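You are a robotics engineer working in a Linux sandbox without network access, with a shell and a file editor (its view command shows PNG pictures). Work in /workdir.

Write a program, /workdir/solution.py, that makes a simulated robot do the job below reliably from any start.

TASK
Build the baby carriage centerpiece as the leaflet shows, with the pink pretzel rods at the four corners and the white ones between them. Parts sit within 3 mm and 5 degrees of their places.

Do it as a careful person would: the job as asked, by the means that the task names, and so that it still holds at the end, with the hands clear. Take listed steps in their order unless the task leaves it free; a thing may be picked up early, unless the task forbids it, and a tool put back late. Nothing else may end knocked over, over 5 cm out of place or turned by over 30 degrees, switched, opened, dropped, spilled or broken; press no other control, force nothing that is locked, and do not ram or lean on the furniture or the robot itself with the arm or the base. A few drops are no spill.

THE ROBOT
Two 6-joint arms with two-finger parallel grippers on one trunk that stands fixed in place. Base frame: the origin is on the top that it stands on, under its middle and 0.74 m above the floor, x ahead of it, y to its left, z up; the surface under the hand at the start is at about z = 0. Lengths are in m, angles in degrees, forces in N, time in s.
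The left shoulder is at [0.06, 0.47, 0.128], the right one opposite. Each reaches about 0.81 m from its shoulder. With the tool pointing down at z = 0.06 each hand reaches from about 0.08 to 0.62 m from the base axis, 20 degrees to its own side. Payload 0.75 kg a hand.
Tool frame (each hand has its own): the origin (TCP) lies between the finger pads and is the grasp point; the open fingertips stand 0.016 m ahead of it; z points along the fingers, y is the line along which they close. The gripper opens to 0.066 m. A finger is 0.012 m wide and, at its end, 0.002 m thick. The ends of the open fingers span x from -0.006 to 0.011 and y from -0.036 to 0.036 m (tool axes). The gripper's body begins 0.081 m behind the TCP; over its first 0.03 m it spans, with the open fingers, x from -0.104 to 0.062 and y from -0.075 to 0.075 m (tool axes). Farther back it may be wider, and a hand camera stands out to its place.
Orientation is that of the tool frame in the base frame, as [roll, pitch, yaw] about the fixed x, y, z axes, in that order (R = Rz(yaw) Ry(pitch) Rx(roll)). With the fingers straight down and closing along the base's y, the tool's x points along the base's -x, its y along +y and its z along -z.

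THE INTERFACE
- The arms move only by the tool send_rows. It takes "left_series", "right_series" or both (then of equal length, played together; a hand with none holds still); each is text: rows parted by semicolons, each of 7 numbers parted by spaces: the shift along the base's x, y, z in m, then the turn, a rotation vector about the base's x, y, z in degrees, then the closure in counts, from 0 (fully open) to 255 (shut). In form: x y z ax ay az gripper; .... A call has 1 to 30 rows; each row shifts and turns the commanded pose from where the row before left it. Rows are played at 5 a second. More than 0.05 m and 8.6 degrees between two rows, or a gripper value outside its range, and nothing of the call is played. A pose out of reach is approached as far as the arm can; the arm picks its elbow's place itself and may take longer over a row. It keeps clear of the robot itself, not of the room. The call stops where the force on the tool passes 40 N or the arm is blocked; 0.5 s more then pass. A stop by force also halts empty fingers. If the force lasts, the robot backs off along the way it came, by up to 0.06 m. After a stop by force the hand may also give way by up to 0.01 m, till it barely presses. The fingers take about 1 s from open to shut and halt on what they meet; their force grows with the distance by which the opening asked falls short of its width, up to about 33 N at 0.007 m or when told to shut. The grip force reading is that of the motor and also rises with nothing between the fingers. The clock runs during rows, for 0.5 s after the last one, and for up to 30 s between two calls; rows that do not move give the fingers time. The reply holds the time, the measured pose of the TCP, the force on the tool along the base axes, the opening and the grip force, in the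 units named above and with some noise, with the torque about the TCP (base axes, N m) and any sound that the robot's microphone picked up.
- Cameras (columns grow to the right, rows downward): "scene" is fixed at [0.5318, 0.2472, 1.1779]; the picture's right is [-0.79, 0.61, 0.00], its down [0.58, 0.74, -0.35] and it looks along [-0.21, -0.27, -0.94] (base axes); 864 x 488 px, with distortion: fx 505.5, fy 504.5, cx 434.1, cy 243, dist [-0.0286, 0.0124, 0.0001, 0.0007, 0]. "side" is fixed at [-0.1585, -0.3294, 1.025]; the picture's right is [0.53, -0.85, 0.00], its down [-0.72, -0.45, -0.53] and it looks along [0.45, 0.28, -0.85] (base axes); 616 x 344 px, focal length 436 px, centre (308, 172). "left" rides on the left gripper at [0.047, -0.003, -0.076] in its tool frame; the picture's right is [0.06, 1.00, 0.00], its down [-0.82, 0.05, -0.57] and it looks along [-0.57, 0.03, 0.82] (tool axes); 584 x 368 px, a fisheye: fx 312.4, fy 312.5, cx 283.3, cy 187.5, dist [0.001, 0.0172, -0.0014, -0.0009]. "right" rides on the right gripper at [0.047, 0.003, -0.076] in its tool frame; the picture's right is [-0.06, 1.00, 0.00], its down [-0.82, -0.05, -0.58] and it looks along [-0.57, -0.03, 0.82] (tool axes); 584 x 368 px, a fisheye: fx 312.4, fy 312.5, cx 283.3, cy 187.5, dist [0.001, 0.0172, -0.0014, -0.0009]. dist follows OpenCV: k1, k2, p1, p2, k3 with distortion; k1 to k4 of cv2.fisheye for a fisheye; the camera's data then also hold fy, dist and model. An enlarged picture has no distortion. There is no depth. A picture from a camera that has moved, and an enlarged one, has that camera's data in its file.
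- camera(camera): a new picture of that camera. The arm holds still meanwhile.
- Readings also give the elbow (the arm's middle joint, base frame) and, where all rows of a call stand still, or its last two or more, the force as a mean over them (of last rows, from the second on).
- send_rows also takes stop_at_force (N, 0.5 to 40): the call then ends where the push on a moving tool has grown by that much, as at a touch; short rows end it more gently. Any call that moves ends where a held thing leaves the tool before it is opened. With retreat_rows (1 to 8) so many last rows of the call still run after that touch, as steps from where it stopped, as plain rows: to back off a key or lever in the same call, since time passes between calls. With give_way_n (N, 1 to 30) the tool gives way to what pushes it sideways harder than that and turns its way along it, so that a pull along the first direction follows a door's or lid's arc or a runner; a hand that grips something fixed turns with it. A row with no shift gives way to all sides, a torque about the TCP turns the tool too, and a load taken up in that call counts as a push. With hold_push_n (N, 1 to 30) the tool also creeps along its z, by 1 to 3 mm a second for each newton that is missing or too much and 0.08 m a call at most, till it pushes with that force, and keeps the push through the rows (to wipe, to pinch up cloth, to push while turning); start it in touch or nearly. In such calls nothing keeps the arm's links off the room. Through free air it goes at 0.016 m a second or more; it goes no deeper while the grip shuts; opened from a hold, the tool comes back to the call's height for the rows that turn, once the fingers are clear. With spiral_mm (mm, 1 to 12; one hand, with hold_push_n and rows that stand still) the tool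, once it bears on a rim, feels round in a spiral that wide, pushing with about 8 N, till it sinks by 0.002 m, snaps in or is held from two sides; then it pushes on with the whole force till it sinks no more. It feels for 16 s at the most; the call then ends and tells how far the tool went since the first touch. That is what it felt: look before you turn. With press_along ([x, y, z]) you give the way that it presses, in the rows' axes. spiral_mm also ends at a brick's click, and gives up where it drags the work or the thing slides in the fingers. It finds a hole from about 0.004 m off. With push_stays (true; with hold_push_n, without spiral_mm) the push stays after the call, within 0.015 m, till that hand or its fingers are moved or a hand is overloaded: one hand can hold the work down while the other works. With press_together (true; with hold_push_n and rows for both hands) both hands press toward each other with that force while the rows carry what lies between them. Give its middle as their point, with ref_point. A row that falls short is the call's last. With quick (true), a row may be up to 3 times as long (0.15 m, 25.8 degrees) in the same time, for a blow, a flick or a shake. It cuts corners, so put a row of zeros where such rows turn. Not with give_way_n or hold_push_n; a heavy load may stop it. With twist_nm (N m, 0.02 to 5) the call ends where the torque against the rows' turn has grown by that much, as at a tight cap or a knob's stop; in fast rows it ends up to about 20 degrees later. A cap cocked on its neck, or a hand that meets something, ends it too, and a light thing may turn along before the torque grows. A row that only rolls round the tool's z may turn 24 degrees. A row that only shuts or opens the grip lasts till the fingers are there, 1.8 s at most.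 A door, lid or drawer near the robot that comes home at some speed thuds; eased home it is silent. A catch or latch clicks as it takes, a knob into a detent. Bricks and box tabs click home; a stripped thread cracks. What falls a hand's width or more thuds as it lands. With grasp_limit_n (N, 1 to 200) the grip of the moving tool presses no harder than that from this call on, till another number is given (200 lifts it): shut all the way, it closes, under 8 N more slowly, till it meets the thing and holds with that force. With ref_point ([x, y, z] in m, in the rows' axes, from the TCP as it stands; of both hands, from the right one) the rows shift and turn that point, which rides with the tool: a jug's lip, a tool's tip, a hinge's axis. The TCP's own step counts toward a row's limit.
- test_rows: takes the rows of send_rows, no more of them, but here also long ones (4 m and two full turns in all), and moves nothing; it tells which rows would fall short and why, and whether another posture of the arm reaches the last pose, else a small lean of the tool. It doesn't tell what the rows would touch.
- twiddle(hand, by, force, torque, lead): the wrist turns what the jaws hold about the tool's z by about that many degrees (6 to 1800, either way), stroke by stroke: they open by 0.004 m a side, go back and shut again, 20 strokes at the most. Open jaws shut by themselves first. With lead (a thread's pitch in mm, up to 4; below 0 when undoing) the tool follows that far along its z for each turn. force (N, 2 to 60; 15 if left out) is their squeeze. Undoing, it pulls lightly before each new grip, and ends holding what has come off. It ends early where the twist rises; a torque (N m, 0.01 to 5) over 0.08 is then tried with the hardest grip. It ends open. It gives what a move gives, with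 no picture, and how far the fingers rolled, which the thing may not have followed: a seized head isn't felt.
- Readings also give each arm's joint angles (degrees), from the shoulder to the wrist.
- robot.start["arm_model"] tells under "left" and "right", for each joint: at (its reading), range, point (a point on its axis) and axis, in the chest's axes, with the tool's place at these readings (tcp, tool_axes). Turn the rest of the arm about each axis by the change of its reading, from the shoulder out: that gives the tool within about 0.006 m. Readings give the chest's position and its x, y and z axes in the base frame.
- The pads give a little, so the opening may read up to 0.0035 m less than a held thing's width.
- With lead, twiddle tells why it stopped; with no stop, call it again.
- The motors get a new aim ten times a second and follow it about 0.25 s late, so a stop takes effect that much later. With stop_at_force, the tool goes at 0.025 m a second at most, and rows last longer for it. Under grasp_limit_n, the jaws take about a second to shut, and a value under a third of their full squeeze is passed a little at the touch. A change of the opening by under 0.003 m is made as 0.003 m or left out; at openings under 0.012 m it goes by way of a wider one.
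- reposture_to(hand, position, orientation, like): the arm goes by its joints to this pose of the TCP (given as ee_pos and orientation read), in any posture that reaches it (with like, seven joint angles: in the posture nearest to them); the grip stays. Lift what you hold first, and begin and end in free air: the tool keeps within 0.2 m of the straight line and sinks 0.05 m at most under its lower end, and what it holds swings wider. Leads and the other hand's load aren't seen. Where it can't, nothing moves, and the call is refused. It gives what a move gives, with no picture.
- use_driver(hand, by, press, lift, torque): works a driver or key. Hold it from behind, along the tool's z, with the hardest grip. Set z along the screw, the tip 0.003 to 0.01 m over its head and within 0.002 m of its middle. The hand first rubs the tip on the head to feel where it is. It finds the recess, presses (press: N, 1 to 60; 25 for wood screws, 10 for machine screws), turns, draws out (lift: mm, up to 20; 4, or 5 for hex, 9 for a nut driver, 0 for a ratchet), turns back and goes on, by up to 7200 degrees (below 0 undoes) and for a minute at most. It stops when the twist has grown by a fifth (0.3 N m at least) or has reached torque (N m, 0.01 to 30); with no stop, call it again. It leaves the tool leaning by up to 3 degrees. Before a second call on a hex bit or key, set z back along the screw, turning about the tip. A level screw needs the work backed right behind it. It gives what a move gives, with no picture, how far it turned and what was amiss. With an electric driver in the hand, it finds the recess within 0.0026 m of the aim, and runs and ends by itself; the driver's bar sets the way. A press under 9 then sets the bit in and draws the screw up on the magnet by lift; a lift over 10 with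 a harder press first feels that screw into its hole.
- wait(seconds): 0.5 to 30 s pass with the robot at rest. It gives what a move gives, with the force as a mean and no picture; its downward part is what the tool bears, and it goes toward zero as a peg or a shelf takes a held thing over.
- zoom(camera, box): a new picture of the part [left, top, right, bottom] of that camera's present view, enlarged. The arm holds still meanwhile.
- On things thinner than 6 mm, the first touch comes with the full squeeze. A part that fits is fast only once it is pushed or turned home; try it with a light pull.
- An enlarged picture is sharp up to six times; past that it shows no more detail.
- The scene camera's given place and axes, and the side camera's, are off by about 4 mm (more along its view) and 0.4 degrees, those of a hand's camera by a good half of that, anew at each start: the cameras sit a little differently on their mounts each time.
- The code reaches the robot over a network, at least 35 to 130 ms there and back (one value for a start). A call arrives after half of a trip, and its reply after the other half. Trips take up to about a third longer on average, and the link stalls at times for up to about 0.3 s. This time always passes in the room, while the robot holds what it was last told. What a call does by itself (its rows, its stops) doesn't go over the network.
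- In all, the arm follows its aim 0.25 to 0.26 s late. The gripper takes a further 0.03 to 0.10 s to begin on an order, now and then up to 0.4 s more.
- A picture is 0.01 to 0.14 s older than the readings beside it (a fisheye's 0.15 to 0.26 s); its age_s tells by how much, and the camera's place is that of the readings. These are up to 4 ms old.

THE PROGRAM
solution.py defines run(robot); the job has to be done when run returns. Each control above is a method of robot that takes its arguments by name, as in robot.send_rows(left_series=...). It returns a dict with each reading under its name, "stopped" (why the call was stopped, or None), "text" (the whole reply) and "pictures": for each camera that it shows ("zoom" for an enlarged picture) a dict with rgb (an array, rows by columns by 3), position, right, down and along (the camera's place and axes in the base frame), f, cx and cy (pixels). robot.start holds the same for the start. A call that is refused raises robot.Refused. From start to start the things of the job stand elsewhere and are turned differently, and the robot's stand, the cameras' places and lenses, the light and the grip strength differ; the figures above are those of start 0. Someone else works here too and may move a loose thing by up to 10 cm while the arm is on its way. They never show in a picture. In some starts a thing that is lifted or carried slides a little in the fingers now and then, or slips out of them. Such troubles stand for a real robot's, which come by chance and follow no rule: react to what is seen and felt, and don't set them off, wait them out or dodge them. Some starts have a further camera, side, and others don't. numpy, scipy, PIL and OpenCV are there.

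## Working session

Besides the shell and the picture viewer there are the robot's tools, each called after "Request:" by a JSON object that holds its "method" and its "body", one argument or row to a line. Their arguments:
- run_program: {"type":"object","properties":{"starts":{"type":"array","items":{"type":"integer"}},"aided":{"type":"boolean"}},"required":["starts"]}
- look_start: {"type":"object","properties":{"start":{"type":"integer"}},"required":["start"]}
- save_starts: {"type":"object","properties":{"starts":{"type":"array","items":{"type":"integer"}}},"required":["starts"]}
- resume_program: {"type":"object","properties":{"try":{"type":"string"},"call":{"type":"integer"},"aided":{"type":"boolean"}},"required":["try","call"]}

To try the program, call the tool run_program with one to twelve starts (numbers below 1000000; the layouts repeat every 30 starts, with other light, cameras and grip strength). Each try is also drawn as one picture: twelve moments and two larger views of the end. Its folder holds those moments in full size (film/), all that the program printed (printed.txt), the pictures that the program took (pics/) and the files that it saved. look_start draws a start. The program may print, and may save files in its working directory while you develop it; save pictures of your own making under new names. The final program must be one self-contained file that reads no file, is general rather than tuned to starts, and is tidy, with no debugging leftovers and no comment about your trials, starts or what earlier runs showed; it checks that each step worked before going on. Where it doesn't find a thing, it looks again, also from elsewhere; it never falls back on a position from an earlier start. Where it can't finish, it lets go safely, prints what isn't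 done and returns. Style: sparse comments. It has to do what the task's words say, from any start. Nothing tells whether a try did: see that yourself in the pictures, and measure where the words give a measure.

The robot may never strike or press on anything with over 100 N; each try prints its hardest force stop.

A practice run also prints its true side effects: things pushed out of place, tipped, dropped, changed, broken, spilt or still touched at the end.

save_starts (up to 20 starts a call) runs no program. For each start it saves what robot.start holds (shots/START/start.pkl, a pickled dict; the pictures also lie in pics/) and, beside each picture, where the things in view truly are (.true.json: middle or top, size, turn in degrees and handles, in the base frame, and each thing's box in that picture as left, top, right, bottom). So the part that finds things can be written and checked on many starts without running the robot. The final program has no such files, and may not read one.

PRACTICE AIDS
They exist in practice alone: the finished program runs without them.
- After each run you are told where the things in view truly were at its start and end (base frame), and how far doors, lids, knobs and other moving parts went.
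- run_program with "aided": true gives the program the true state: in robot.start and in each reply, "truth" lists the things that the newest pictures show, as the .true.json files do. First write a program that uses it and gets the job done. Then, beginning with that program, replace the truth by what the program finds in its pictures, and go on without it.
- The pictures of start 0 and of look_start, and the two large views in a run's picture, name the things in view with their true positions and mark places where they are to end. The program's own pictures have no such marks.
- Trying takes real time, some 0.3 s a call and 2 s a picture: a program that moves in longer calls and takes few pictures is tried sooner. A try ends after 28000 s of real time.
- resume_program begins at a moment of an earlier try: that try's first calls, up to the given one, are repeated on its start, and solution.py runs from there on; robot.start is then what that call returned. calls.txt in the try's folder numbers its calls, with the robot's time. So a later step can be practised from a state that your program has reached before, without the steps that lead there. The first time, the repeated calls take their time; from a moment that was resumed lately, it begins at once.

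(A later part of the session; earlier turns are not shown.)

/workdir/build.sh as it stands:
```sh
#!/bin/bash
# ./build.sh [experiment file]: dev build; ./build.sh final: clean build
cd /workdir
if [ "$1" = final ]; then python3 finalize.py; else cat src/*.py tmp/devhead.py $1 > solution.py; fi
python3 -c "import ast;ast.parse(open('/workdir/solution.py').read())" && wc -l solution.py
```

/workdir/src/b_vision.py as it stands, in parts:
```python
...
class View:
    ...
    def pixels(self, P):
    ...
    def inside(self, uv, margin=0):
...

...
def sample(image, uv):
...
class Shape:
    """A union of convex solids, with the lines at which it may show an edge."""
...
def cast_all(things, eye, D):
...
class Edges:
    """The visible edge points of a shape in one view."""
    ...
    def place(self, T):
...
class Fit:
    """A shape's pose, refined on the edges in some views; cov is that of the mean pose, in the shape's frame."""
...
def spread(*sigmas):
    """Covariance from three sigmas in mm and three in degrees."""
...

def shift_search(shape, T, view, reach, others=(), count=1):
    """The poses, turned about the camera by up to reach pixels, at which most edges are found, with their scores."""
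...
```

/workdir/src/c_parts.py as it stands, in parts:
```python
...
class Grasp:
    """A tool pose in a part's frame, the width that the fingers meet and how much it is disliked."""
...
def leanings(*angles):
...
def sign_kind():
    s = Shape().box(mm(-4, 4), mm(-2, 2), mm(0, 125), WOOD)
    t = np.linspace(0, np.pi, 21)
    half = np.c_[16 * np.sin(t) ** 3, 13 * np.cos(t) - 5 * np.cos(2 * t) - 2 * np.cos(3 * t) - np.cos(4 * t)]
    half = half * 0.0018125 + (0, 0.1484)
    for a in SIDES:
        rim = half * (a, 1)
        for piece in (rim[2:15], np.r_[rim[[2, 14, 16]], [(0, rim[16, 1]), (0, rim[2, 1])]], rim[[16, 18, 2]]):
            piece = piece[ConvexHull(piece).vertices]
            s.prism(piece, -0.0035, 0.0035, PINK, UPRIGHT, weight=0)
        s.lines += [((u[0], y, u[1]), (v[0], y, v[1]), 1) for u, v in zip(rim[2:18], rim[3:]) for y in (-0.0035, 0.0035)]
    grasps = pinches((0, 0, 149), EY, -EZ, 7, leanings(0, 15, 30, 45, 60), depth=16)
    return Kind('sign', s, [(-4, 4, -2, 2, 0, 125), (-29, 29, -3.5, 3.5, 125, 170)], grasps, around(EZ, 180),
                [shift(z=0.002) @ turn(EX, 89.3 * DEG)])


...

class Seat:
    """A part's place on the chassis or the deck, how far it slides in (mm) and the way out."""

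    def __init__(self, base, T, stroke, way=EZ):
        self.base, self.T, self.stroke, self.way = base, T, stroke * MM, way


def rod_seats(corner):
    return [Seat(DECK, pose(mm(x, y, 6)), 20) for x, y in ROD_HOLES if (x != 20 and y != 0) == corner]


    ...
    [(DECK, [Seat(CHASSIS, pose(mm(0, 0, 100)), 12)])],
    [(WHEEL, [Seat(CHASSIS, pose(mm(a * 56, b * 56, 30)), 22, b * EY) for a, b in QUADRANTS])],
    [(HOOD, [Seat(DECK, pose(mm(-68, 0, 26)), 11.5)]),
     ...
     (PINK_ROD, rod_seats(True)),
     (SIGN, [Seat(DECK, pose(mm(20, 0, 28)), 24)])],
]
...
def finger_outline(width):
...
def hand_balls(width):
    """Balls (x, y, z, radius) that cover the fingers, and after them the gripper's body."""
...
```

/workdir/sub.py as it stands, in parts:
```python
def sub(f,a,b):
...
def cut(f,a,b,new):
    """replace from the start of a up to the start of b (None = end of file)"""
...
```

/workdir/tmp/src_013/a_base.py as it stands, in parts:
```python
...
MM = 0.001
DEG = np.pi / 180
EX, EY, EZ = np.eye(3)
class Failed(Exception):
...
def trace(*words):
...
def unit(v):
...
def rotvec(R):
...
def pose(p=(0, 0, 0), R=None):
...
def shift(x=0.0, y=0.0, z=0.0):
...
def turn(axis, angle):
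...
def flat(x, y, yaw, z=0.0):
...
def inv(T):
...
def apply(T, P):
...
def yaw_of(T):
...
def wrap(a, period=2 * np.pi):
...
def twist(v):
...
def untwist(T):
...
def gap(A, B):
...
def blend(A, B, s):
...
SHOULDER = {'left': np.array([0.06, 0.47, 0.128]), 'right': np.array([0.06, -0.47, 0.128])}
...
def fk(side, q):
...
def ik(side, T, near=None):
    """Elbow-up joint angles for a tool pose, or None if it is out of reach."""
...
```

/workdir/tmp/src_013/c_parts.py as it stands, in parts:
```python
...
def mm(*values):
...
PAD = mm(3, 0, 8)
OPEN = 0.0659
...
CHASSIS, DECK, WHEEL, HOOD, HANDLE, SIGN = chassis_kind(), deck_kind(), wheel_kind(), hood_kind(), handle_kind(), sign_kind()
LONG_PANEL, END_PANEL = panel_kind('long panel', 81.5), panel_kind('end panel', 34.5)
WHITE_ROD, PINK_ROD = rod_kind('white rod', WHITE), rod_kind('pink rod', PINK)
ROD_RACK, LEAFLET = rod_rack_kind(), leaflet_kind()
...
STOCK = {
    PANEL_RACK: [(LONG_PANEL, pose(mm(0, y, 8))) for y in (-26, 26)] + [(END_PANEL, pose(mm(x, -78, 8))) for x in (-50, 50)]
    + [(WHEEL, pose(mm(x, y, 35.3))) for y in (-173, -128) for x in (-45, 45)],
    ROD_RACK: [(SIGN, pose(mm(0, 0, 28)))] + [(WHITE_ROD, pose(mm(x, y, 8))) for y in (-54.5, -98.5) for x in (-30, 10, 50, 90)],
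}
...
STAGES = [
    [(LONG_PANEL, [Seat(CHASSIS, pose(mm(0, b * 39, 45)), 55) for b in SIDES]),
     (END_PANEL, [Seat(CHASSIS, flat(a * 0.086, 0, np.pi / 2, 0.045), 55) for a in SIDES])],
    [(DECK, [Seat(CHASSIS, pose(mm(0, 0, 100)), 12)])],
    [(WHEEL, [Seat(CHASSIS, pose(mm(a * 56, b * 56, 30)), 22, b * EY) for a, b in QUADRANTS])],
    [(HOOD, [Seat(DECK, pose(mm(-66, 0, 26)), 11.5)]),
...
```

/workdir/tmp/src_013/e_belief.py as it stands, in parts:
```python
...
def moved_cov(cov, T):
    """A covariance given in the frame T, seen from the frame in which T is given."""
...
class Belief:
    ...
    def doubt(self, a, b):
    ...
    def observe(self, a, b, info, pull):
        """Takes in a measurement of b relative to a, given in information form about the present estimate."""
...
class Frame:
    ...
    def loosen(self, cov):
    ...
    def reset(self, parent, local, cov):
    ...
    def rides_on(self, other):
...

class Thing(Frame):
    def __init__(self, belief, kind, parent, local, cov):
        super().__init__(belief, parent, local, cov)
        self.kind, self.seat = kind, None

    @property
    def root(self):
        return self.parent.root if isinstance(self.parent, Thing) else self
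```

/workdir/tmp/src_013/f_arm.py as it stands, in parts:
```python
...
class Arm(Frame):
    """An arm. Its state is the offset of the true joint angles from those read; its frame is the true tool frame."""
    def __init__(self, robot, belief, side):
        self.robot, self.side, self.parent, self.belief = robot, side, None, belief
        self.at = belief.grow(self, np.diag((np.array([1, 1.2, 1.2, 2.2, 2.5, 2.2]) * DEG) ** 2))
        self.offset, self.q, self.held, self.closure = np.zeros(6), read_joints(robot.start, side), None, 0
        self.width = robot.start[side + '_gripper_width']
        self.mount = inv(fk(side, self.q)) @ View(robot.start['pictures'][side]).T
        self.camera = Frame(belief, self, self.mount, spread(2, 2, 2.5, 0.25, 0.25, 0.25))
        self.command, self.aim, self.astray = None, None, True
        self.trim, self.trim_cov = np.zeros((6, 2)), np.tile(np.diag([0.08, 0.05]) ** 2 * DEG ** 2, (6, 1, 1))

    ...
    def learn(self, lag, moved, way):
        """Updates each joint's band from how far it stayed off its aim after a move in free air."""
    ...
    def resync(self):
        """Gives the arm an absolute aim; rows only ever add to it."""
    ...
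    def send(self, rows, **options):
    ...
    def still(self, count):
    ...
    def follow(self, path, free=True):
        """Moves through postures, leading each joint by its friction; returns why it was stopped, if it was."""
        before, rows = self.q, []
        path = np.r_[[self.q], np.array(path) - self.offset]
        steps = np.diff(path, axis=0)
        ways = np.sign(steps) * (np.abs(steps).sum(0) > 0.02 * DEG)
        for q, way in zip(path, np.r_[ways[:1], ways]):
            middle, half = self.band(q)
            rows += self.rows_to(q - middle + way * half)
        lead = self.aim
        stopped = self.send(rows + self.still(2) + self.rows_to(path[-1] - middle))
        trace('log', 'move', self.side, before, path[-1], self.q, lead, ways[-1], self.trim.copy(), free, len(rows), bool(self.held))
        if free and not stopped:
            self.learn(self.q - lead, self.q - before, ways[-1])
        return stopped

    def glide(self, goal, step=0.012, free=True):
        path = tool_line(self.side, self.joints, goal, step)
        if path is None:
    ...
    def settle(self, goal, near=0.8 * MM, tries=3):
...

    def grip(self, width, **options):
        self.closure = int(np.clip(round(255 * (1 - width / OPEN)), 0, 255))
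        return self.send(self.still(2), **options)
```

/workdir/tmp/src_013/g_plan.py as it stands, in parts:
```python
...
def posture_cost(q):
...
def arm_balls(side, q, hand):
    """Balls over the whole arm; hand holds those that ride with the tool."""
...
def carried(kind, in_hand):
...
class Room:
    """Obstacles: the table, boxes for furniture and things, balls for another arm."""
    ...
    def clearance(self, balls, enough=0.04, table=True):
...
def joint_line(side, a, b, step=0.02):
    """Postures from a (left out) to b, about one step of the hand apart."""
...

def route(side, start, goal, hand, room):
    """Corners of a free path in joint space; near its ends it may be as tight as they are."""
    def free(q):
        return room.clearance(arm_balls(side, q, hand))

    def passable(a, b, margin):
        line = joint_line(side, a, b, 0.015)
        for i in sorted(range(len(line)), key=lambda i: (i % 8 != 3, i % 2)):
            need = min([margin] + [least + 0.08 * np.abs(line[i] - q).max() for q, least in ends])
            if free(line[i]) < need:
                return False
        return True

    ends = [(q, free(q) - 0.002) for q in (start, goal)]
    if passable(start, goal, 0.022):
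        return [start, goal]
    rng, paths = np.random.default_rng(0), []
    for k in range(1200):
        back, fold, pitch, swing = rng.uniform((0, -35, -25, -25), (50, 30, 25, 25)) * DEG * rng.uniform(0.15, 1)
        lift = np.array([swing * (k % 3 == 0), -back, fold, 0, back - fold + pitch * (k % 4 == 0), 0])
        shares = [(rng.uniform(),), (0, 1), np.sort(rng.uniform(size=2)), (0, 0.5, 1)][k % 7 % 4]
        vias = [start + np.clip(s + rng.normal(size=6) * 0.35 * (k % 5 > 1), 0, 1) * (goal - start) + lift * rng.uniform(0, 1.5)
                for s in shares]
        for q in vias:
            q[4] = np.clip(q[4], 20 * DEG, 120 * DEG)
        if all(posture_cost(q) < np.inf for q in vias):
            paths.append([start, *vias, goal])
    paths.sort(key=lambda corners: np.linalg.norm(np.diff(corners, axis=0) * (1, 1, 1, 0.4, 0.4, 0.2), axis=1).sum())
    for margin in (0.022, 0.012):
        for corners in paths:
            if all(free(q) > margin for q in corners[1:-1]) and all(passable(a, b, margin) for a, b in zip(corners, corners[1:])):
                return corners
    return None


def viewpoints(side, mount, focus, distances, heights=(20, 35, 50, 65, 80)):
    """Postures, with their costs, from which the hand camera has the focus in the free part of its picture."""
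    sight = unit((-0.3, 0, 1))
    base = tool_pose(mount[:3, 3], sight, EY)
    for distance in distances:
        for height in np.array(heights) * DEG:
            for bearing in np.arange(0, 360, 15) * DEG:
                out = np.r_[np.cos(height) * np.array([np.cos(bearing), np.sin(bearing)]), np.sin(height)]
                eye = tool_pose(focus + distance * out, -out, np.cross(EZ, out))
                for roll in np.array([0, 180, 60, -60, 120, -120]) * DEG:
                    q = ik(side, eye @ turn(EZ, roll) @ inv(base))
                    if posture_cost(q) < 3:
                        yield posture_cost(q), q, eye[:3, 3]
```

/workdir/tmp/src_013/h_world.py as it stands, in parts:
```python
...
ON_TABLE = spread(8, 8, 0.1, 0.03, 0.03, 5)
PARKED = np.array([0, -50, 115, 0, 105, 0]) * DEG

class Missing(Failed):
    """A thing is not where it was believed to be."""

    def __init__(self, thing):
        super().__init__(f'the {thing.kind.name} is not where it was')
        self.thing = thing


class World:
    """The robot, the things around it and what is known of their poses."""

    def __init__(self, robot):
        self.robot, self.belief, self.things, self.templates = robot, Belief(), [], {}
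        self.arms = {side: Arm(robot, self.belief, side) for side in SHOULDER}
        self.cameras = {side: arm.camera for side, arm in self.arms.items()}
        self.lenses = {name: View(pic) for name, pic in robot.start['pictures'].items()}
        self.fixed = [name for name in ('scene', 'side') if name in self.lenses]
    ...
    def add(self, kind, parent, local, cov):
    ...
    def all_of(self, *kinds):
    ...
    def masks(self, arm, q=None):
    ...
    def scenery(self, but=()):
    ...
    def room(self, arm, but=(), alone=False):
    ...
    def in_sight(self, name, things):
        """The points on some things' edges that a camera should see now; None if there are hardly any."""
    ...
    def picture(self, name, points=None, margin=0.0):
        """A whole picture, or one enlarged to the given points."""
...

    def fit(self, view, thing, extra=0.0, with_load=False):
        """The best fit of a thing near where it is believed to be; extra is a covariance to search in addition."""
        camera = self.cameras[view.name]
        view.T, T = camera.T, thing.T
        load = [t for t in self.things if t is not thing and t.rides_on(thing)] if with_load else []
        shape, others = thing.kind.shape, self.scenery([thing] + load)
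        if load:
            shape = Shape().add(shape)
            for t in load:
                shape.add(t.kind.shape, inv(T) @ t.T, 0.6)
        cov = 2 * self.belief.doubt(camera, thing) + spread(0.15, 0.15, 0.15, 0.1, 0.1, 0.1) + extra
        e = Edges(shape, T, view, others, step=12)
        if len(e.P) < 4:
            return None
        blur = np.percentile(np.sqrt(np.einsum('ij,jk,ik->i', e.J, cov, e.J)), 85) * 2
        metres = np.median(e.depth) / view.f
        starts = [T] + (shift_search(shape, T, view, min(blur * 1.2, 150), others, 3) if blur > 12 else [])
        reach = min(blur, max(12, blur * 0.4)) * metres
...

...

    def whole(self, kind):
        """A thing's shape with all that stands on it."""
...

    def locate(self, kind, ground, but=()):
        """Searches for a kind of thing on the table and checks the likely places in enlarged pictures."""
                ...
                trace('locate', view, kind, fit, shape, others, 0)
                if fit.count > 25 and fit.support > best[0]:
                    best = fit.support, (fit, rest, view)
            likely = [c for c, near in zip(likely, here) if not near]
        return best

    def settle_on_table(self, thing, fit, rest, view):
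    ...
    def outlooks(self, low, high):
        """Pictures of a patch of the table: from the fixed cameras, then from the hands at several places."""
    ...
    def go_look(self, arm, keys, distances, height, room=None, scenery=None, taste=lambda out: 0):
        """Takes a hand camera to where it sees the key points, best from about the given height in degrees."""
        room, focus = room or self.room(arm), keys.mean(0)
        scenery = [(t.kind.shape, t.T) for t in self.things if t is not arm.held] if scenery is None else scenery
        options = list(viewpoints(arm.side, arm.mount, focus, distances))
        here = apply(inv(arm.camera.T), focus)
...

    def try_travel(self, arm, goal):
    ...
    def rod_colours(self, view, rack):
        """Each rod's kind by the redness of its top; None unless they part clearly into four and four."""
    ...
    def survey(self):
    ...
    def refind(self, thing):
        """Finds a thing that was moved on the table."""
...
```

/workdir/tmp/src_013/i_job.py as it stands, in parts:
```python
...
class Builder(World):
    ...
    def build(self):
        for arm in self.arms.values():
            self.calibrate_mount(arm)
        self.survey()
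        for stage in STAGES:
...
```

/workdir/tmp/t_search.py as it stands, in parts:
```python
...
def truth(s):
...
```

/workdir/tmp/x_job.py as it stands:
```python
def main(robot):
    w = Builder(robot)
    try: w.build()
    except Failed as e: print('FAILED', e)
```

```bash
cd /workdir && cat sub.py && cat > tmp/e1.py <<'EOF'
from sub import *
# ---- belief: things
cut('e_belief','class Thing(Frame):',None,'''class Thing(Frame):
    def __init__(self, belief, kind, parent, local, cov):
        super().__init__(belief, parent, local, cov)
        self.kind, self.rest, self.origin = kind, np.eye(4), None
        self.seat, self.placed, self.home = None, None, False
        self.setbacks, self.shunned = 0, []

    @property
    def root(self):
        return self.parent.root if isinstance(self.parent, Thing) else self

    @property
    def steady(self):
        return self.kind in (CHASSIS, DECK, HOOD, *STOCK)

    def play(self):
        """How it may have moved unnoticed, as a covariance in its own frame."""
        if self.seat:
            way = np.r_[self.local[:3, :3].T @ self.seat.way, 0, 0, 0]
            return spread(0.6, 0.6, 0.6, 2, 2, 2) + np.outer(way, way) * (4 * MM) ** 2
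        if isinstance(self.parent, Thing):
            return spread(1.5, 1.5, 1, 3, 3, 3)
        if self.parent:
            return moved_cov(spread(5, 0.3, 5, 1.5, 8, 1.5), inv(self.local) @ pose(PAD))
        about = pose(self.kind.middle, self.rest[:3, :3].T)
        return moved_cov(spread(6, 6, 0.1, 0.05, 0.05, 3) if self.steady else spread(5, 5, 5, 7, 14, 5), about)


class Missing(Failed):
    def __init__(self, thing):
        super().__init__(f'the {thing.kind.name} is not where it was')
        self.thing = thing


class Dropped(Failed):
    def __init__(self, thing):
        super().__init__(f'the {thing.kind.name} slipped out of the fingers')
        self.thing = thing
''')
# ---- arm
sub('f_arm','''        self.width = robot.start[side + '_gripper_width']
''','''        self.width = self.hold = robot.start[side + '_gripper_width']
        self.limit = 200
''')
sub('f_arm','''            self.learn(self.q - lead, self.q - before, ways[-1])
        return stopped
''','''            self.learn(self.q - lead, self.q - before, ways[-1])
        if self.held and (stopped or self.width < self.hold - 1.5 * MM) and self.shut(self.limit) < 1.2 * MM:
            raise Dropped(self.held)
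        return stopped
''')
cut('f_arm','    def grip(self, width, **options):',None,'''    def set_opening(self, width):
        self.closure = int(np.clip(round(255 * (1 - width / OPEN)), 0, 255))

    def open(self, width):
        self.set_opening(width)
        self.send(self.still(2))

    def shut(self, limit):
        self.closure, self.limit = 255, limit
        for _ in range(8):
            before = self.width
            self.send(self.still(3), grasp_limit_n=limit)
            if abs(self.width - before) < 0.5 * MM:
                break
        self.hold = self.width
        return self.width
''')
# ---- route
cut('g_plan','def route(side','def viewpoints','''def route(side, start, goal, hand, room):
    """Corners of a free path in joint space; near its ends it may be as tight as they are."""
    def free(q):
        return room.clearance(arm_balls(side, q, hand))

    def ladder(q):
        """Ways straight up from a posture, each with its cost and the room at its top."""
        rungs, least = [q], free(q)
        need, found = min(least - 0.002, 0.02), []
        while least >= need and len(rungs) < 8:
            found.append((0.08 * len(rungs) + 40 * max(0.022 - least, 0), rungs, least - 0.002))
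            q = ik(side, shift(z=0.025) @ fk(side, q), q)
            rungs, least = rungs + [q], free(q) if posture_cost(q) < np.inf else -np.inf
        return found

    def passable(up, vias, down, margin):
        ends = [(rungs[-1], least) for _, rungs, least in (up, down)]
        corners = [ends[0][0], *vias, ends[1][0]]
        if any(free(q) < margin for q in vias):
            return False
        line = [q for a, b in zip(corners, corners[1:]) for q in joint_line(side, a, b, 0.012)]
        return all(free(line[i]) > min([margin] + [least + 0.08 * np.abs(line[i] - q).max() for q, least in ends])
                   for i in sorted(range(len(line)), key=lambda i: (i % 8 != 3, i % 2)))

    pairs = sorted(((up, down) for up in ladder(start) for down in ladder(goal)), key=lambda p: p[0][0] + p[1][0])
    for up, down in pairs:
        if passable(up, [], down, 0.022):
            return up[1] + down[1][::-1]
    rng, paths = np.random.default_rng(0), []
    for k in range(1200):
        up, down = pairs[int(rng.uniform() ** 2 * len(pairs))]
        a, b = up[1][-1], down[1][-1]
        back, fold, pitch, swing = rng.uniform((0, -35, -25, -25), (50, 30, 25, 25)) * DEG * rng.uniform(0.15, 1)
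        lift = np.array([swing * (k % 3 == 0), -back, fold, 0, back - fold + pitch * (k % 4 == 0), 0])
        shares = [(rng.uniform(),), (0, 1), np.sort(rng.uniform(size=2)), (0, 0.5, 1)][k % 7 % 4]
        vias = [a + np.clip(s + rng.normal(size=6) * 0.35 * (k % 5 > 1), 0, 1) * (b - a) + lift * rng.uniform(0, 1.5) for s in shares]
        for q in vias:
            q[4] = np.clip(q[4], 20 * DEG, 120 * DEG)
        if all(posture_cost(q) < np.inf for q in vias):
            length = np.linalg.norm(np.diff([a, *vias, b], axis=0) * (1, 1, 1, 0.4, 0.4, 0.2), axis=1).sum()
            paths.append((length + up[0] + down[0], up, vias, down))
    for margin in (0.022, 0.012):
        for _, up, vias, down in sorted(paths, key=lambda p: p[0]):
            if passable(up, vias, down, margin):
                return up[1] + vias + down[1][::-1]
    return None


''')
# ---- parts
cut('c_parts','class Seat:','def rod_seats','''class Seat:
    """A part's place on the chassis or the deck: how far it slides in, from how far out it has to come (mm), and which way."""

    def __init__(self, base, T, stroke, headroom=18, way=EZ):
        self.base, self.T, self.stroke, self.headroom, self.way = base, T, stroke * MM, headroom * MM, way


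''')
sub('c_parts','pose(mm(x, y, 6)), 20)','pose(mm(x, y, 6)), 20, 60)')
sub('c_parts','22, b * EY)','22, way=b * EY)')
sub('c_parts','pose(mm(20, 0, 28)), 24)','pose(mm(20, 0, 28)), 24, 105)')
sub('c_parts','''[shift(z=0.002) @ turn(EX, 89.3 * DEG)])''','''[shift(z=0.002) @ turn(EX, 89.3 * DEG)], squeeze=10)''')
sub('c_parts','leanings(0, 15, 30, 45, 60), depth=16)','leanings(0, 15, 30, 45, 60, 75), best=20, depth=16)')
# ---- world
cut('h_world','class Missing(Failed):','class World:','')
cut('h_world','    def fit(self, view','    def whole(','''    def fit(self, view, thing, with_load, wide):
        """The best fit of a thing near where it is believed to be; a wide search also allows for its play."""
        camera = self.cameras[view.name]
        view.T, T = camera.T, thing.T
        load = [t for t in self.things if t is not thing and t.rides_on(thing)] if with_load else []
        shape, others = thing.kind.shape, self.scenery([thing] + load)
        if load:
            shape = Shape().add(shape)
            for t in load:
                shape.add(t.kind.shape, inv(T) @ t.T, 0.6)
        cov = 2 * self.belief.doubt(camera, thing) + spread(0.15, 0.15, 0.15, 0.1, 0.1, 0.1) + wide * thing.play()
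        e = Edges(shape, T, view, others, step=12)
        if len(e.P) < 4:
            return None
        blur = np.percentile(np.sqrt(np.einsum('ij,jk,ik->i', e.J, cov, e.J)), 85) * 2
        if wide:
            draws = np.random.default_rng(0).multivariate_normal(np.zeros(6), thing.play(), 10)
            found = [c for d in np.r_[[np.zeros(6)], draws, -draws]
                     for c in shift_search(shape, T @ twist(d), view, np.clip(blur * 0.6, 12, 100), others)]
            starts, reach = [S for _, S in sorted(found, key=lambda c: -c[0])[:4]] or [T], np.clip(blur * 0.3, 10, 25)
        else:
            starts = [T] + [S for _, S in (shift_search(shape, T, view, min(blur * 1.2, 150), others, 3) if blur > 12 else [])]
            reach = min(blur, max(12, blur * 0.4))
        fits = [Fit(shape, start, [view], cov, others, reach * np.median(e.depth) / view.f, T) for start in starts]
        best = max(fits, key=lambda f: f.support * f.count ** 0.2)
        trace('fit', view, thing, best, shape, others, -blur if wide else blur)
        return best if best.count >= 10 else None

    def see(self, view, thing, with_load=False, least=0.45):
        """Fits a thing and takes the result in; None if it is hardly in view, else whether it was there."""
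        fit = self.fit(view, thing, with_load, False)
        if fit is None:
            return None
        if fit.support < 0.66 and fit.count >= 40:
            wide = self.fit(view, thing, with_load, True)
            if wide and wide.count > 0.6 * fit.count and wide.support > max(0.52, fit.support + 0.12):
                trace('jumped', thing.kind.name, fit.support, wide.support, untwist(inv(thing.T) @ wide.T) / np.r_[[MM] * 3, [DEG] * 3])
                thing.loosen(thing.play())
                fit = wide
        if fit.support >= least:
            self.belief.observe(self.cameras[view.name], thing, fit.info, fit.pull)
            return True
        return False if fit.count >= 40 else None

    def calibrate_mount(self, arm):
        view = self.lenses[arm.side]
        view.T = arm.camera.T
        shape, cov = finger_outline(arm.width), 2 * self.belief.doubt(arm.camera, arm)
        fit = max((Fit(shape, T, [view], cov, (), 3 * MM, arm.T) for _, T in shift_search(shape, arm.T, view, 24, (), 4)),
                  key=lambda f: f.support)
        if fit.support > 0.4:
            self.belief.observe(arm.camera, arm, fit.info, fit.pull)

''')
EOF
./py tmp/e1.py && git --version 2>/dev/null; grep -n "def " src/h_world.py
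```

```text
def sub(f,a,b):
    f='/workdir/src/'+f+'.py' if '/' not in f else f
    s=open(f).read();assert s.count(a)==1,(f,a[:60],s.count(a));open(f,'w').write(s.replace(a,b))
def cut(f,a,b,new):
    """replace from the start of a up to the start of b (None = end of file)"""
    f='/workdir/src/'+f+'.py' if '/' not in f else f
    s=open(f).read();assert s.count(a)==1,(f,a[:60],s.count(a));i=s.index(a);j=len(s) if b is None else s.index(b,i+1)
    open(f,'w').write(s[:i]+new+s[j:])
12:    def __init__(self, robot):
21:    def other(self, arm):
24:    def add(self, kind, parent, local, cov):
28:    def all_of(self, *kinds):
31:    def masks(self, arm, q=None):
38:    def scenery(self, but=()):
42:    def hand(self, arm, width=None):
46:    def room(self, arm, but=(), alone=False):
51:    def travel(self, arm, goal):
64:    def park(self, arm):
68:    def in_sight(self, name, things):
75:    def picture(self, name, points=None, margin=0.0):
99:    def fit(self, view, thing, with_load, wide):
127:    def see(self, view, thing, with_load=False, least=0.45):
143:    def calibrate_mount(self, arm):
152:    def whole(self, kind):
164:    def locate(self, kind, ground, but=()):
190:    def settle_on_table(self, thing, fit, rest, view):
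195:    def level(self, thing, rest=np.eye(4)):
203:    def outlooks(self, low, high):
217:    def go_look(self, arm, keys, distances, height, room=None, scenery=None, taste=lambda out: 0):
243:    def try_travel(self, arm, goal):
250:    def rod_colours(self, view, rack):
266:    def survey(self):
286:    def refind(self, thing):
```

```bash
cd /workdir && cat > tmp/e2.py <<'EOF'
from sub import *
sub('h_world','def locate(self, kind, ground, but=()):','def locate(self, kind, ground, but=(), was=None):')
sub('h_world','''                if fit.count > 25 and fit.support > best[0]:
                    best = fit.support, (fit, rest, view)
''','''                merit = fit.support - (0 if was is None else 0.02 * gap(was, fit.T)[1])
                if fit.count > 25 and merit > best[0]:
                    best = merit, (fit, rest, view)
''')
cut('h_world','    def settle_on_table','    def outlooks','''    def settle_on_table(self, thing, fit, rest, view):
        """Takes in a fresh fit of a thing, and that it lies on the table."""
        thing.rest, thing.seat, thing.home = rest, None, False
        thing.reset(None, fit.T, np.eye(6) * 0.02 ** 2)
        self.belief.observe(self.cameras[view.name], thing, fit.info, np.zeros(6))
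        level = thing.T @ inv(rest)
        miss = untwist(inv(thing.T) @ flat(level[0, 3], level[1, 3], yaw_of(level)) @ rest)
        loose = 0.1 if thing.steady else 2.0
        info = np.linalg.inv(moved_cov(spread(1e3, 1e3, loose, loose, loose, 1e3), inv(rest)))
        self.belief.observe(None, thing, info, info @ miss)

''')
sub('h_world','''        scenery = [(t.kind.shape, t.T) for t in self.things if t is not arm.held] if scenery is None else scenery
''','''        scenery = scenery or [(t.kind.shape, t.T) for t in self.things]
''')
sub('h_world','''    def try_travel(self, arm, goal):
        try:
            self.travel(arm, goal)
        except Failed:
            return False
        return True
''','''    def glances(self, thing, standing=True):
        """Enlarged pictures of a thing: from the cameras as they stand, then from new places."""
        def shot(name):
            return self.picture(name, apply(thing.T, thing.kind.points), 0.035)

        shown = {name: len(points) for name in self.cameras if standing and (points := self.in_sight(name, [thing])) is not None}
        for name in sorted(shown, key=lambda n: -shown[n]):
            yield shot(name)
        middle = apply(thing.T, thing.kind.middle)
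        keys, used = (middle + apply(thing.T, thing.kind.points[::len(thing.kind.points) // 6])) / 2, []
        for arm in 2 * sorted(self.arms.values(), key=lambda a: np.linalg.norm(SHOULDER[a.side] - middle)):
            scenery = [(t.kind.shape, t.T) for t in self.things if t is not thing] + self.masks(self.other(arm))
            if not arm.held and self.go_look(arm, keys, (0.2, 0.26, 0.32), 45, None, scenery,
                                             lambda out: 6 * sum(max(out @ u - 0.7, 0) for u in used)):
                used.append(unit(arm.camera.T[:3, 3] - middle))
                yield shot(arm.side)

    def confirm(self, thing):
        thing.loosen(thing.play())
        return any(self.see(view, thing.root, True) and self.see(view, thing, least=0.55) for view in self.glances(thing))
''')
cut('h_world','    def travel(self, arm, goal):','    def in_sight','''    def try_travel(self, arm, goal):
        """Takes an arm to a posture if there is a free way; returns whether there was."""
        if arm.astray:
            arm.resync()
        corners = route(arm.side, arm.joints, goal, self.hand(arm), self.room(arm))
        if corners is None:
            return False
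        path = []
        for a, b in zip(corners, corners[1:]):
            line = joint_line(arm.side, a, b, 0.04 if arm.held else 0.05)
            path += line[:-1] + [0.3 * line[-2 % len(line)] + 0.7 * b, b]
        if arm.follow(path):
            raise Failed(f'the {arm.side} arm was stopped on its way')
        return True

    def travel(self, arm, goal):
        if not self.try_travel(arm, goal):
            self.park(self.other(arm))
            if not self.try_travel(arm, goal):
                raise Failed(f'there is no free way for the {arm.side} arm')

    def park(self, arm):
        return np.abs(arm.joints - PARKED).max() < 6 * DEG or self.try_travel(arm, PARKED + arm.offset * (0, 0, 0, 1, 1, 1))

    def park_both(self):
        return all([self.park(arm) for arm in 2 * list(self.arms.values())][2:])

''')
sub('h_world','''        for arm in self.arms.values():
            self.park(arm)
        for name in self.fixed:''','''        self.park_both()
        for name in self.fixed:''')
cut('h_world','    def rod_colours','    def survey','''    def rod_colours(self, view, rack):
        """Each rod's kind by the redness of its coating; None unless they part clearly into four and four."""
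        eye, redness = view.T[:3, 3], []
        stock = [(kind.shape, rack @ T) for kind, T in STOCK[ROD_RACK]]
        for _, T in stock[1:]:
            spots = apply(T, np.random.default_rng(0).uniform((-3, -3, 80), (3, 3, 125), (300, 3)) * MM)
            rays, uv = unit(spots - eye), view.pixels(spots)
            nearest = cast_all(self.scenery() + stock, eye, rays)[0]
            rgb = sample(view.rgb, uv)[(nearest == cast_all([(WHITE_ROD.shape, T)], eye, rays)[0]) & view.inside(uv)] + 8.0
            rgb = rgb[rgb.max(1) < 258]
            redness.append(np.median(np.log(rgb[:, 0] / rgb[:, 1])) if len(rgb) > 30 else np.nan)
        white, pink = np.sort(redness)[3:5]
        trace('redness', np.array(redness))
        if np.isfinite(redness).all() and pink - white > max(0.07, 0.3 * np.ptp(redness)):
            return [PINK_ROD if r > white else WHITE_ROD for r in redness]

''')
cut('h_world','    def refind',None,'''    def refind(self, thing):
        """Finds a thing that was moved on the table, or fell on it."""
        load, was = [t for t in self.things if t.rides_on(thing)], thing.T
        middle = apply(was, thing.kind.middle)[:2]
        for ground in self.outlooks(middle - 0.16, middle + 0.16):
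            support, found = self.locate(thing.kind, ground, load, was)
            trace('refind', ground.view.name, thing.kind.name, round(support, 2))
            if support > 0.47:
                self.settle_on_table(thing, *found)
                trace('moved by', untwist(inv(was) @ thing.T) / np.r_[[MM] * 3, [DEG] * 3])
                return
        raise Failed(f'the {thing.kind.name} cannot be found')

    def census(self):
        """Checks with the fixed cameras that nothing on the table was moved."""
        for thing in [t for t in self.things if not t.parent and t.kind is not LEAFLET]:
            views = (self.picture(name, apply(thing.T, self.whole(thing.kind).corners()), 0.02)
                     for name in self.fixed if self.in_sight(name, [thing]) is not None)
            seen = []
            if not any(seen.append(self.see(view, thing, True)) or seen[-1] for view in views) and False in seen:
                trace('census', thing.kind.name, seen)
                raise Missing(thing)
''')
open('src/i_job.py','w').write('''

# ---------------------------------------------------------------- choosing grasps and places

STATION = flat(0.24, 0.0, 45 * DEG)
BACK = shift(z=-0.05)


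def stance(side, poses, width, room):
    """The cost of a few tool poses, for their postures and their room."""
    postures = [ik(side, T) for T in poses]
    cost = max(map(posture_cost, postures))
    if cost > 6:
        return np.inf
    hand = hand_balls(min(width, OPEN))
    least = min(room.clearance(arm_balls(side, q, hand), 0.01) for q in postures)
    return np.inf if least < 0.0005 else cost + (max(0.007 - least, 0) / 0.004) ** 2


def cheapest(options, count=1):
    return sorted((o for o in options if o[0] < np.inf), key=lambda o: o[0])[:count]


class Plan:
    """A way to take a thing to a seat; placed is the thing's final pose on the seat's base."""

    def __init__(self, cost, arm, thing, grasp, seat, base, placed):
        self.cost, self.arm, self.thing, self.grasp, self.seat, self.base, self.placed = cost, arm, thing, grasp, seat, base, placed

    def goal(self, height, aside=0.0):
        """The tool pose that holds the thing so far out of its seat."""
        return self.base.T @ pose(self.seat.way * height + aside) @ self.placed @ inv(self.thing.local)

    def misfit(self):
        """How far the thing's highest tip is out of the seat, and how far any is aside."""
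        tips = self.thing.kind.tips
        d = apply(inv(self.base.T) @ self.thing.T, tips) - apply(self.placed, tips)
        return (d @ self.seat.way).max(), np.linalg.norm(np.cross(d, self.seat.way), axis=1).max()


class Planner(World):
    @property
    def chassis(self):
        return self.all_of(CHASSIS)[0]

    def free(self, seats):
        return [s for s in seats if not any(t.seat is s and t.home for t in self.things)]

    def loose(self, kind):
        """The parts of a kind to choose from: one that is in a hand or out of true comes first."""
        things = [t for t in self.all_of(kind) if not t.home]
        return [t for t in things if isinstance(t.parent, Arm)] or [t for t in things if t.seat][:1] or things

    def way_out(self, thing):
        return thing.parent.T[:3, :3] @ thing.seat.way * (thing.seat.stroke + 0.016) if thing.seat else 0.04 * EZ

    def pick_cost(self, arm, thing, grasp, T, room):
        if np.linalg.norm(T[:3, 3] - SHOULDER[arm.side]) > 0.8:
            return np.inf
        T = T @ grasp.T
        return 0.6 * stance(arm.side, [T, T @ BACK, pose(self.way_out(thing)) @ T], grasp.opening, room)

    def picks(self, things):
        """Each way to take one of the things: its cost, the arm, the thing and the grasp."""
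        found = []
        for thing in things:
            for arm in self.arms.values():
                if arm.held is thing:
                    return [(0.0, arm, thing, Grasp(inv(thing.local), arm.width + 0.001, 0))]
                room = self.room(arm, [thing], alone=True)
                found += [(g.cost + 1.5 * thing.shunned.count(g) + self.pick_cost(arm, thing, g, thing.T, room), arm, thing, g)
                          for g in thing.kind.grasps if not arm.held]
        return cheapest(found, None)

    def plan(self, picks, seats, moved=np.eye(4)):
        """The cheapest plan with one of the picks, were the carriage moved by the given transform."""
        best, known, things = None, {}, {thing for _, _, thing, _ in picks}
        room = Room([(t.kind, moved @ t.T if t.rides_on(self.chassis) else t.T) for t in self.things if t not in things])
        for cost, arm, thing, grasp in picks:
            if best and cost > best.cost:
                break
            for seat in [s for s in seats if all(t is thing or t.seat is not s for t in self.things)]:
                base = self.all_of(seat.base)[0]
                B = moved @ base.T
                out = [pose(B[:3, :3] @ seat.way * (seat.stroke + h)) for h in {0.018, seat.headroom}]
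                for turned in thing.kind.turns + ([turn(EZ, np.pi)] if thing.kind is DECK else []):
                    T = B @ seat.T @ turned @ grasp.T
                    key = arm.side, (T.round(3) + 0.0).tobytes()
                    if key not in known:
                        known[key] = stance(arm.side, [T, T @ BACK] + [S @ T for S in out], grasp.width + 0.009, room)
                    if cost + known[key] < (best.cost if best else np.inf):
                        best = Plan(cost + known[key], arm, thing, grasp, seat, base, seat.T @ turned)
        return best

    def spots(self, thing, attitudes):
        """Poses for a thing on free parts of the table, the roomiest first."""
        room, chosen = Room([(t.kind, t.T) for t in self.things if t is not thing]), []
        places = [(room.clearance(np.array([[x, y, 0.015, 0]]), 0.14, False), x, y)
                  for x in np.arange(0.1, 0.47, 0.02) for y in np.arange(-0.44, 0.45, 0.02)]
        for free, x, y in sorted(places, reverse=True):
            if free > 0.04 and all(np.hypot(x - u, y - v) > 0.055 for u, v in chosen):
                chosen.append((x, y))
        poses = [flat(x, y, yaw) @ pose(-apply(A, thing.kind.middle) * (1, 1, 0)) @ A
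                 for x, y in chosen for yaw in np.arange(0, 360, 30) * DEG for A in attitudes]
        return [T for T in poses if room.clearance(carried(thing.kind, T), table=False) > 0.015]

    def detour(self, thing, seats):
        """The cost, the arm, the grasp and a spot for laying a thing down where it is handier for its seat."""
        holds = self.picks([thing])[:8]
        onward = [self.plan([(g.cost, arm, thing, g)], seats) for arm in self.arms.values() for g in thing.kind.grasps]
        onward = cheapest([(p.cost, p.arm, thing, p.grasp) for p in onward if p], 16)
        room, found = Room([(t.kind, t.T) for t in self.things if t is not thing]), []
        for T in self.spots(thing, thing.kind.rests):
            first = cheapest((0.3 * cost + self.pick_cost(arm, thing, g, T, room), arm, g) for cost, arm, _, g in holds)
            for there, arm, grasp in first:
                far = 2 * gap(thing.T, T)[0] + 0.1 * gap(thing.T, T)[1]
                found += [(there + far + cost + self.pick_cost(a, thing, g, T, room), arm, grasp, T) for cost, a, _, g in onward]
        return cheapest(found)

    def stations(self):
        """Poses of the carriage with room to turn, the handiest for both arms first."""
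        room = Room([(t.kind, t.T) for t in self.things if not t.rides_on(self.chassis) and not isinstance(t.parent, Arm)])
        spots = []
        for x in np.arange(0.18, 0.4, 0.01):
            for y in np.arange(-0.12, 0.13, 0.01):
                free = room.clearance(np.array([[x, y, 0.02, 0.107]]), table=False)
                spots.append((np.hypot(x - STATION[0, 3], 2 * (y - STATION[1, 3])) + 6 * max(0.012 - free, 0), x, y))
        chosen = []
        for cost, x, y in sorted(spots):
            if all(np.hypot(x - u, y - v) > 0.035 for _, u, v in chosen) and len(chosen) < 10:
                chosen.append((cost, x, y))
        poses = [(cost + abs(a) * 0.0015, flat(x, y, yaw_of(STATION) + a * DEG + half)) for cost, x, y in chosen
                 for a in (0, 18, -18, 36, -36) for half in (0, np.pi)]
        return [T for _, T in sorted(poses, key=lambda p: p[0] + 0.005 * gap(p[1], self.chassis.T)[1])]

    def tracks(self, goal):
        """Free ways on the table from the carriage's pose to another."""
        carriage, start = [t for t in self.things if t.rides_on(self.chassis)], self.chassis.T
        room = Room([(t.kind, t.T) for t in self.things if t not in carriage and not isinstance(t.parent, Arm)])
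        body = np.concatenate([carried(t.kind, inv(start) @ t.T) for t in carriage])
        need = min(0.006, room.clearance(np.c_[apply(start, body[:, :3]), body[:, 3]], table=False) - 0.001)
        way, short = goal[:2, 3] - start[:2, 3], wrap(yaw_of(goal) - yaw_of(start))
        s = np.linspace(0, 1, int((np.linalg.norm(way) + 0.1 * abs(short)) / 0.007) + 3)
        early, late = np.clip(2 * s, 0, 1), np.clip(2 * s - 1, 0, 1)
        for angle in (short, short - np.sign(short) * 2 * np.pi)[:2 if abs(short) > 2.4 else 1]:
            for gone, turned in ((s, s), (early, late), (late, early)):
                track = [flat(*(start[:2, 3] + g * way), yaw_of(start) + t * angle) for g, t in zip(gone, turned)]
                if all(room.clearance(np.c_[apply(T, body[:, :3]), body[:, 3]], table=False) > need for T in track):
                    yield track

    def shove_plan(self, goal):
        """An arm, a part of the carriage, a grasp and a track by which to slide the carriage to a pose."""
        chassis = self.chassis
        carriage = [t for t in self.things if t.rides_on(chassis)]
        handles = [t for t in carriage if t is chassis or t.home and t.kind in (LONG_PANEL, DECK, HOOD)]
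        outside = Room([(t.kind, t.T) for t in self.things if t not in carriage and not isinstance(t.parent, Arm)])
        for track in self.tracks(goal):
            best = (np.inf,)
            for arm in [a for a in self.arms.values() if not a.held]:
                for thing in handles:
                    room = self.room(arm, [thing], alone=True)
                    for grasp in thing.kind.grasps:
                        held = inv(chassis.T) @ thing.T @ grasp.T
                        postures = [ik(arm.side, T @ held) for T in track]
                        cost = 2 * grasp.cost + thing.shunned.count(grasp) + max(map(posture_cost, postures))
                        if cost < best[0] and np.abs(np.diff(postures, axis=0)).max() < 1:
                            cost += stance(arm.side, [track[0] @ held, track[0] @ held @ BACK], grasp.opening, room)
                            cost += stance(arm.side, [T @ held for T in track[::3]] + [goal @ held @ BACK], grasp.opening, outside)
                            if cost < best[0]:
                                best = cost, arm, thing, grasp, track
            if best[0] < 8:
                return best[1:]

    def prospects(self, kind):
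        """The picks that will be there for a kind of part wherever the carriage stands, the easiest at no cost."""
        things = self.loose(kind)
        picks = self.picks(things)
        if things[0].seat:
            return cheapest([(g.cost, arm, things[0], g) for arm in self.arms.values() for g in kind.grasps], None)
        if not picks:
            return []
        ease, arm, thing, _ = picks[0]
        picks = [(cost - ease, a, t, g) for cost, a, t, g in picks if t is thing]
        if not thing.parent:
            picks += [(2.5 + g.cost, arm, thing, g) for g in kind.grasps if g.cost < 2.5 and (thing.rest @ g.T)[2, 2] < -0.7]
        return cheapest(picks, None)

    def better_station(self, steps, urgent):
        """A shove to where the arms best reach the free seats of these steps, if one is called for."""
        jobs = []
        for kind, seats in steps:
            picks = self.prospects(kind)
            jobs += [(picks, seat) for seat in ([picks[0][2].seat] if picks and picks[0][2].seat else seats) if picks]

        def costs(T):
            plans = [self.plan(picks, [seat], T @ inv(self.chassis.T)) for picks, seat in jobs]
            found = [min(p.cost, 8) if p else 8 for p in plans]
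            return sorted(found)[:2] if steps[0][0] is WHEEL else found

        now, options = costs(self.chassis.T), []
        if not jobs or max(now) < 3.5 and not urgent:
            return None
        for T in self.stations()[:70]:
            there = costs(T)
            if sum(there) < sum(now) - 1.5:
                options.append((sum(there) + 0.02 * len(options), T))
                if max(there) < 2 and self.shove_plan(T):
                    break
        for _, T in cheapest(options, None):
            if shove := self.shove_plan(T):
                trace('shove', T[:2, 3], yaw_of(T) / DEG, shove[0].side, shove[1].kind.name, np.array(now), np.array(costs(T)))
                return shove


# ---------------------------------------------------------------- handling the parts

class Builder(Planner):
    def go(self, arm, T):
        q = ik(arm.side, T)
        if q is None:
            raise Failed(f'a pose is out of the {arm.side} arm\\'s reach')
        self.travel(arm, q)

    def make_way(self, arm, T):
        """Parks the other arm if it is near this one's work."""
        other = self.other(arm)
        balls = Room([], arm_balls(other.side, other.joints, self.hand(other)))
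        postures = [q for q in (ik(arm.side, T), ik(arm.side, T @ BACK)) if q is not None]
        if any(balls.clearance(arm_balls(arm.side, q, self.hand(arm)), 0.06, False) < 0.035 for q in postures):
            self.park(other)

    def close_in(self, arm, thing, grasp):
        """Steers the open fingers round a thing and shuts them."""
        root, was = thing.root, thing.T
        thing.shunned.append(grasp)
        self.make_way(arm, was @ grasp.T)
        arm.set_opening(grasp.opening)
        self.go(arm, shift(z=0.02) @ was @ grasp.T @ BACK)
        least = 0.33 if thing.setbacks else 0.45
        if self.see(self.picture(arm.side), root, True, least) is False:
            if not self.see(self.picture(arm.side, apply(root.T, root.kind.points), 0.02), root, True, least):
                raise Missing(root)
        for back in (0.045, 0.022):
            if gap(was, thing.T)[0] > 0.015 or gap(was, thing.T)[1] > 10 * DEG:
                raise Failed(f'the {thing.kind.name} lies differently than was thought')
            arm.settle(thing.T @ grasp.T @ shift(z=-back), 2 * MM, 2)
            view = self.picture(arm.side, self.in_sight(arm.side, [thing]), 0.035)
            seen = [self.see(view, t, t is not thing, least) for t in dict.fromkeys((root, thing))]
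            trace('close in', thing.kind.name, seen, untwist(inv(thing.T @ grasp.T) @ arm.T) / np.r_[[MM] * 3, [DEG] * 3])
            if seen[-1] is False:
                arm.glide(thing.T @ grasp.T @ BACK)
                raise Missing(thing)
        arm.settle(thing.T @ grasp.T @ shift(z=-0.012), 1 * MM, 2)
        arm.settle(thing.T @ grasp.T, 1.2 * MM, 2)
        width = arm.shut(thing.kind.squeeze)
        trace('gripped', thing.kind.name, width / MM, untwist(inv(thing.T @ grasp.T) @ arm.T) / np.r_[[MM] * 3, [DEG] * 3])
        if not max(grasp.width - 0.005, 0.0012) < width < grasp.width + 0.004:
            self.let_go(arm, grasp.opening, arm.T)
            raise Missing(thing)
        thing.shunned.remove(grasp)

    def let_go(self, arm, opening, centred):
        arm.held = None
        arm.open(opening)
        aside = (inv(arm.T) @ centred)[1, 3]
        if abs(aside) > 1.2 * MM:
            arm.glide(arm.T @ shift(y=aside), free=False)
        arm.glide(centred @ BACK, 0.008, free=False)

    def take(self, arm, thing, grasp):
        self.close_in(arm, thing, grasp)
        root, away = thing.root, self.way_out(thing)
        if root is not thing:
            root.loosen(spread(1, 1, 0, 0, 0, 0.5))
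        local = twist(untwist(inv(arm.T) @ thing.T @ grasp.T) * (1, 0, 1, 0, 1, 0)) @ inv(grasp.T)
        thing.origin, thing.seat, arm.held = (thing.parent, thing.local, thing.seat), None, thing
        thing.reset(arm, local, moved_cov(spread(1.2, 0.25, 1.2, 0.8, 2, 0.8), inv(local)))
        arm.glide(pose(away) @ arm.T, 0.006, free=False)
        trace('lifted', arm.width / MM)

    def lay_down(self, arm, T):
        thing = arm.held
        self.make_way(arm, T @ inv(thing.local))
        self.go(arm, shift(z=0.04) @ T @ inv(thing.local))
        self.slacken(thing)
        self.see(self.picture(arm.side), thing)
        arm.settle(shift(z=0.012) @ T @ inv(thing.local), 2 * MM, 2)
        arm.glide(shift(z=-0.001) @ T @ inv(thing.local), 0.004, free=False)
        thing.reset(None, T, thing.play() * 0)
        thing.loosen(0.3 * thing.play())
        self.let_go(arm, arm.width + 0.014, arm.T)

    def slacken(self, thing):
        """Allows for a held part's having slid in the fingers and pushed the carriage."""
        thing.loosen(0.08 * thing.play())
        self.chassis.loosen(spread(1, 1, 0, 0, 0, 0.5) * (1.5 if thing.kind is WHEEL else 0.1))

    def doubt(self, base, thing, points):
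        cov = self.belief.doubt(base, thing)
        return max(np.sqrt(np.linalg.eigvalsh(moved_cov(cov, pose(-p))[:3, :3])[-1]) for p in points)

    def see_carriage(self, view, base):
        bases = [t for t in self.all_of(CHASSIS, DECK) if t is base or t.home and base.kind is CHASSIS]
        return [self.see(view, t) for t in bases]

    def watch(self, plan, sure, wide=False):
        """Looks at the held part and its seat with one camera after the other, until its tips are known so well."""
        base, thing, seat, seen = plan.base, plan.thing, plan.seat, []
        mouths = apply(base.T @ pose(seat.way * seat.stroke) @ plan.placed, thing.kind.tips)
        for name in (self.other(plan.arm).side, plan.arm.side, *self.fixed):
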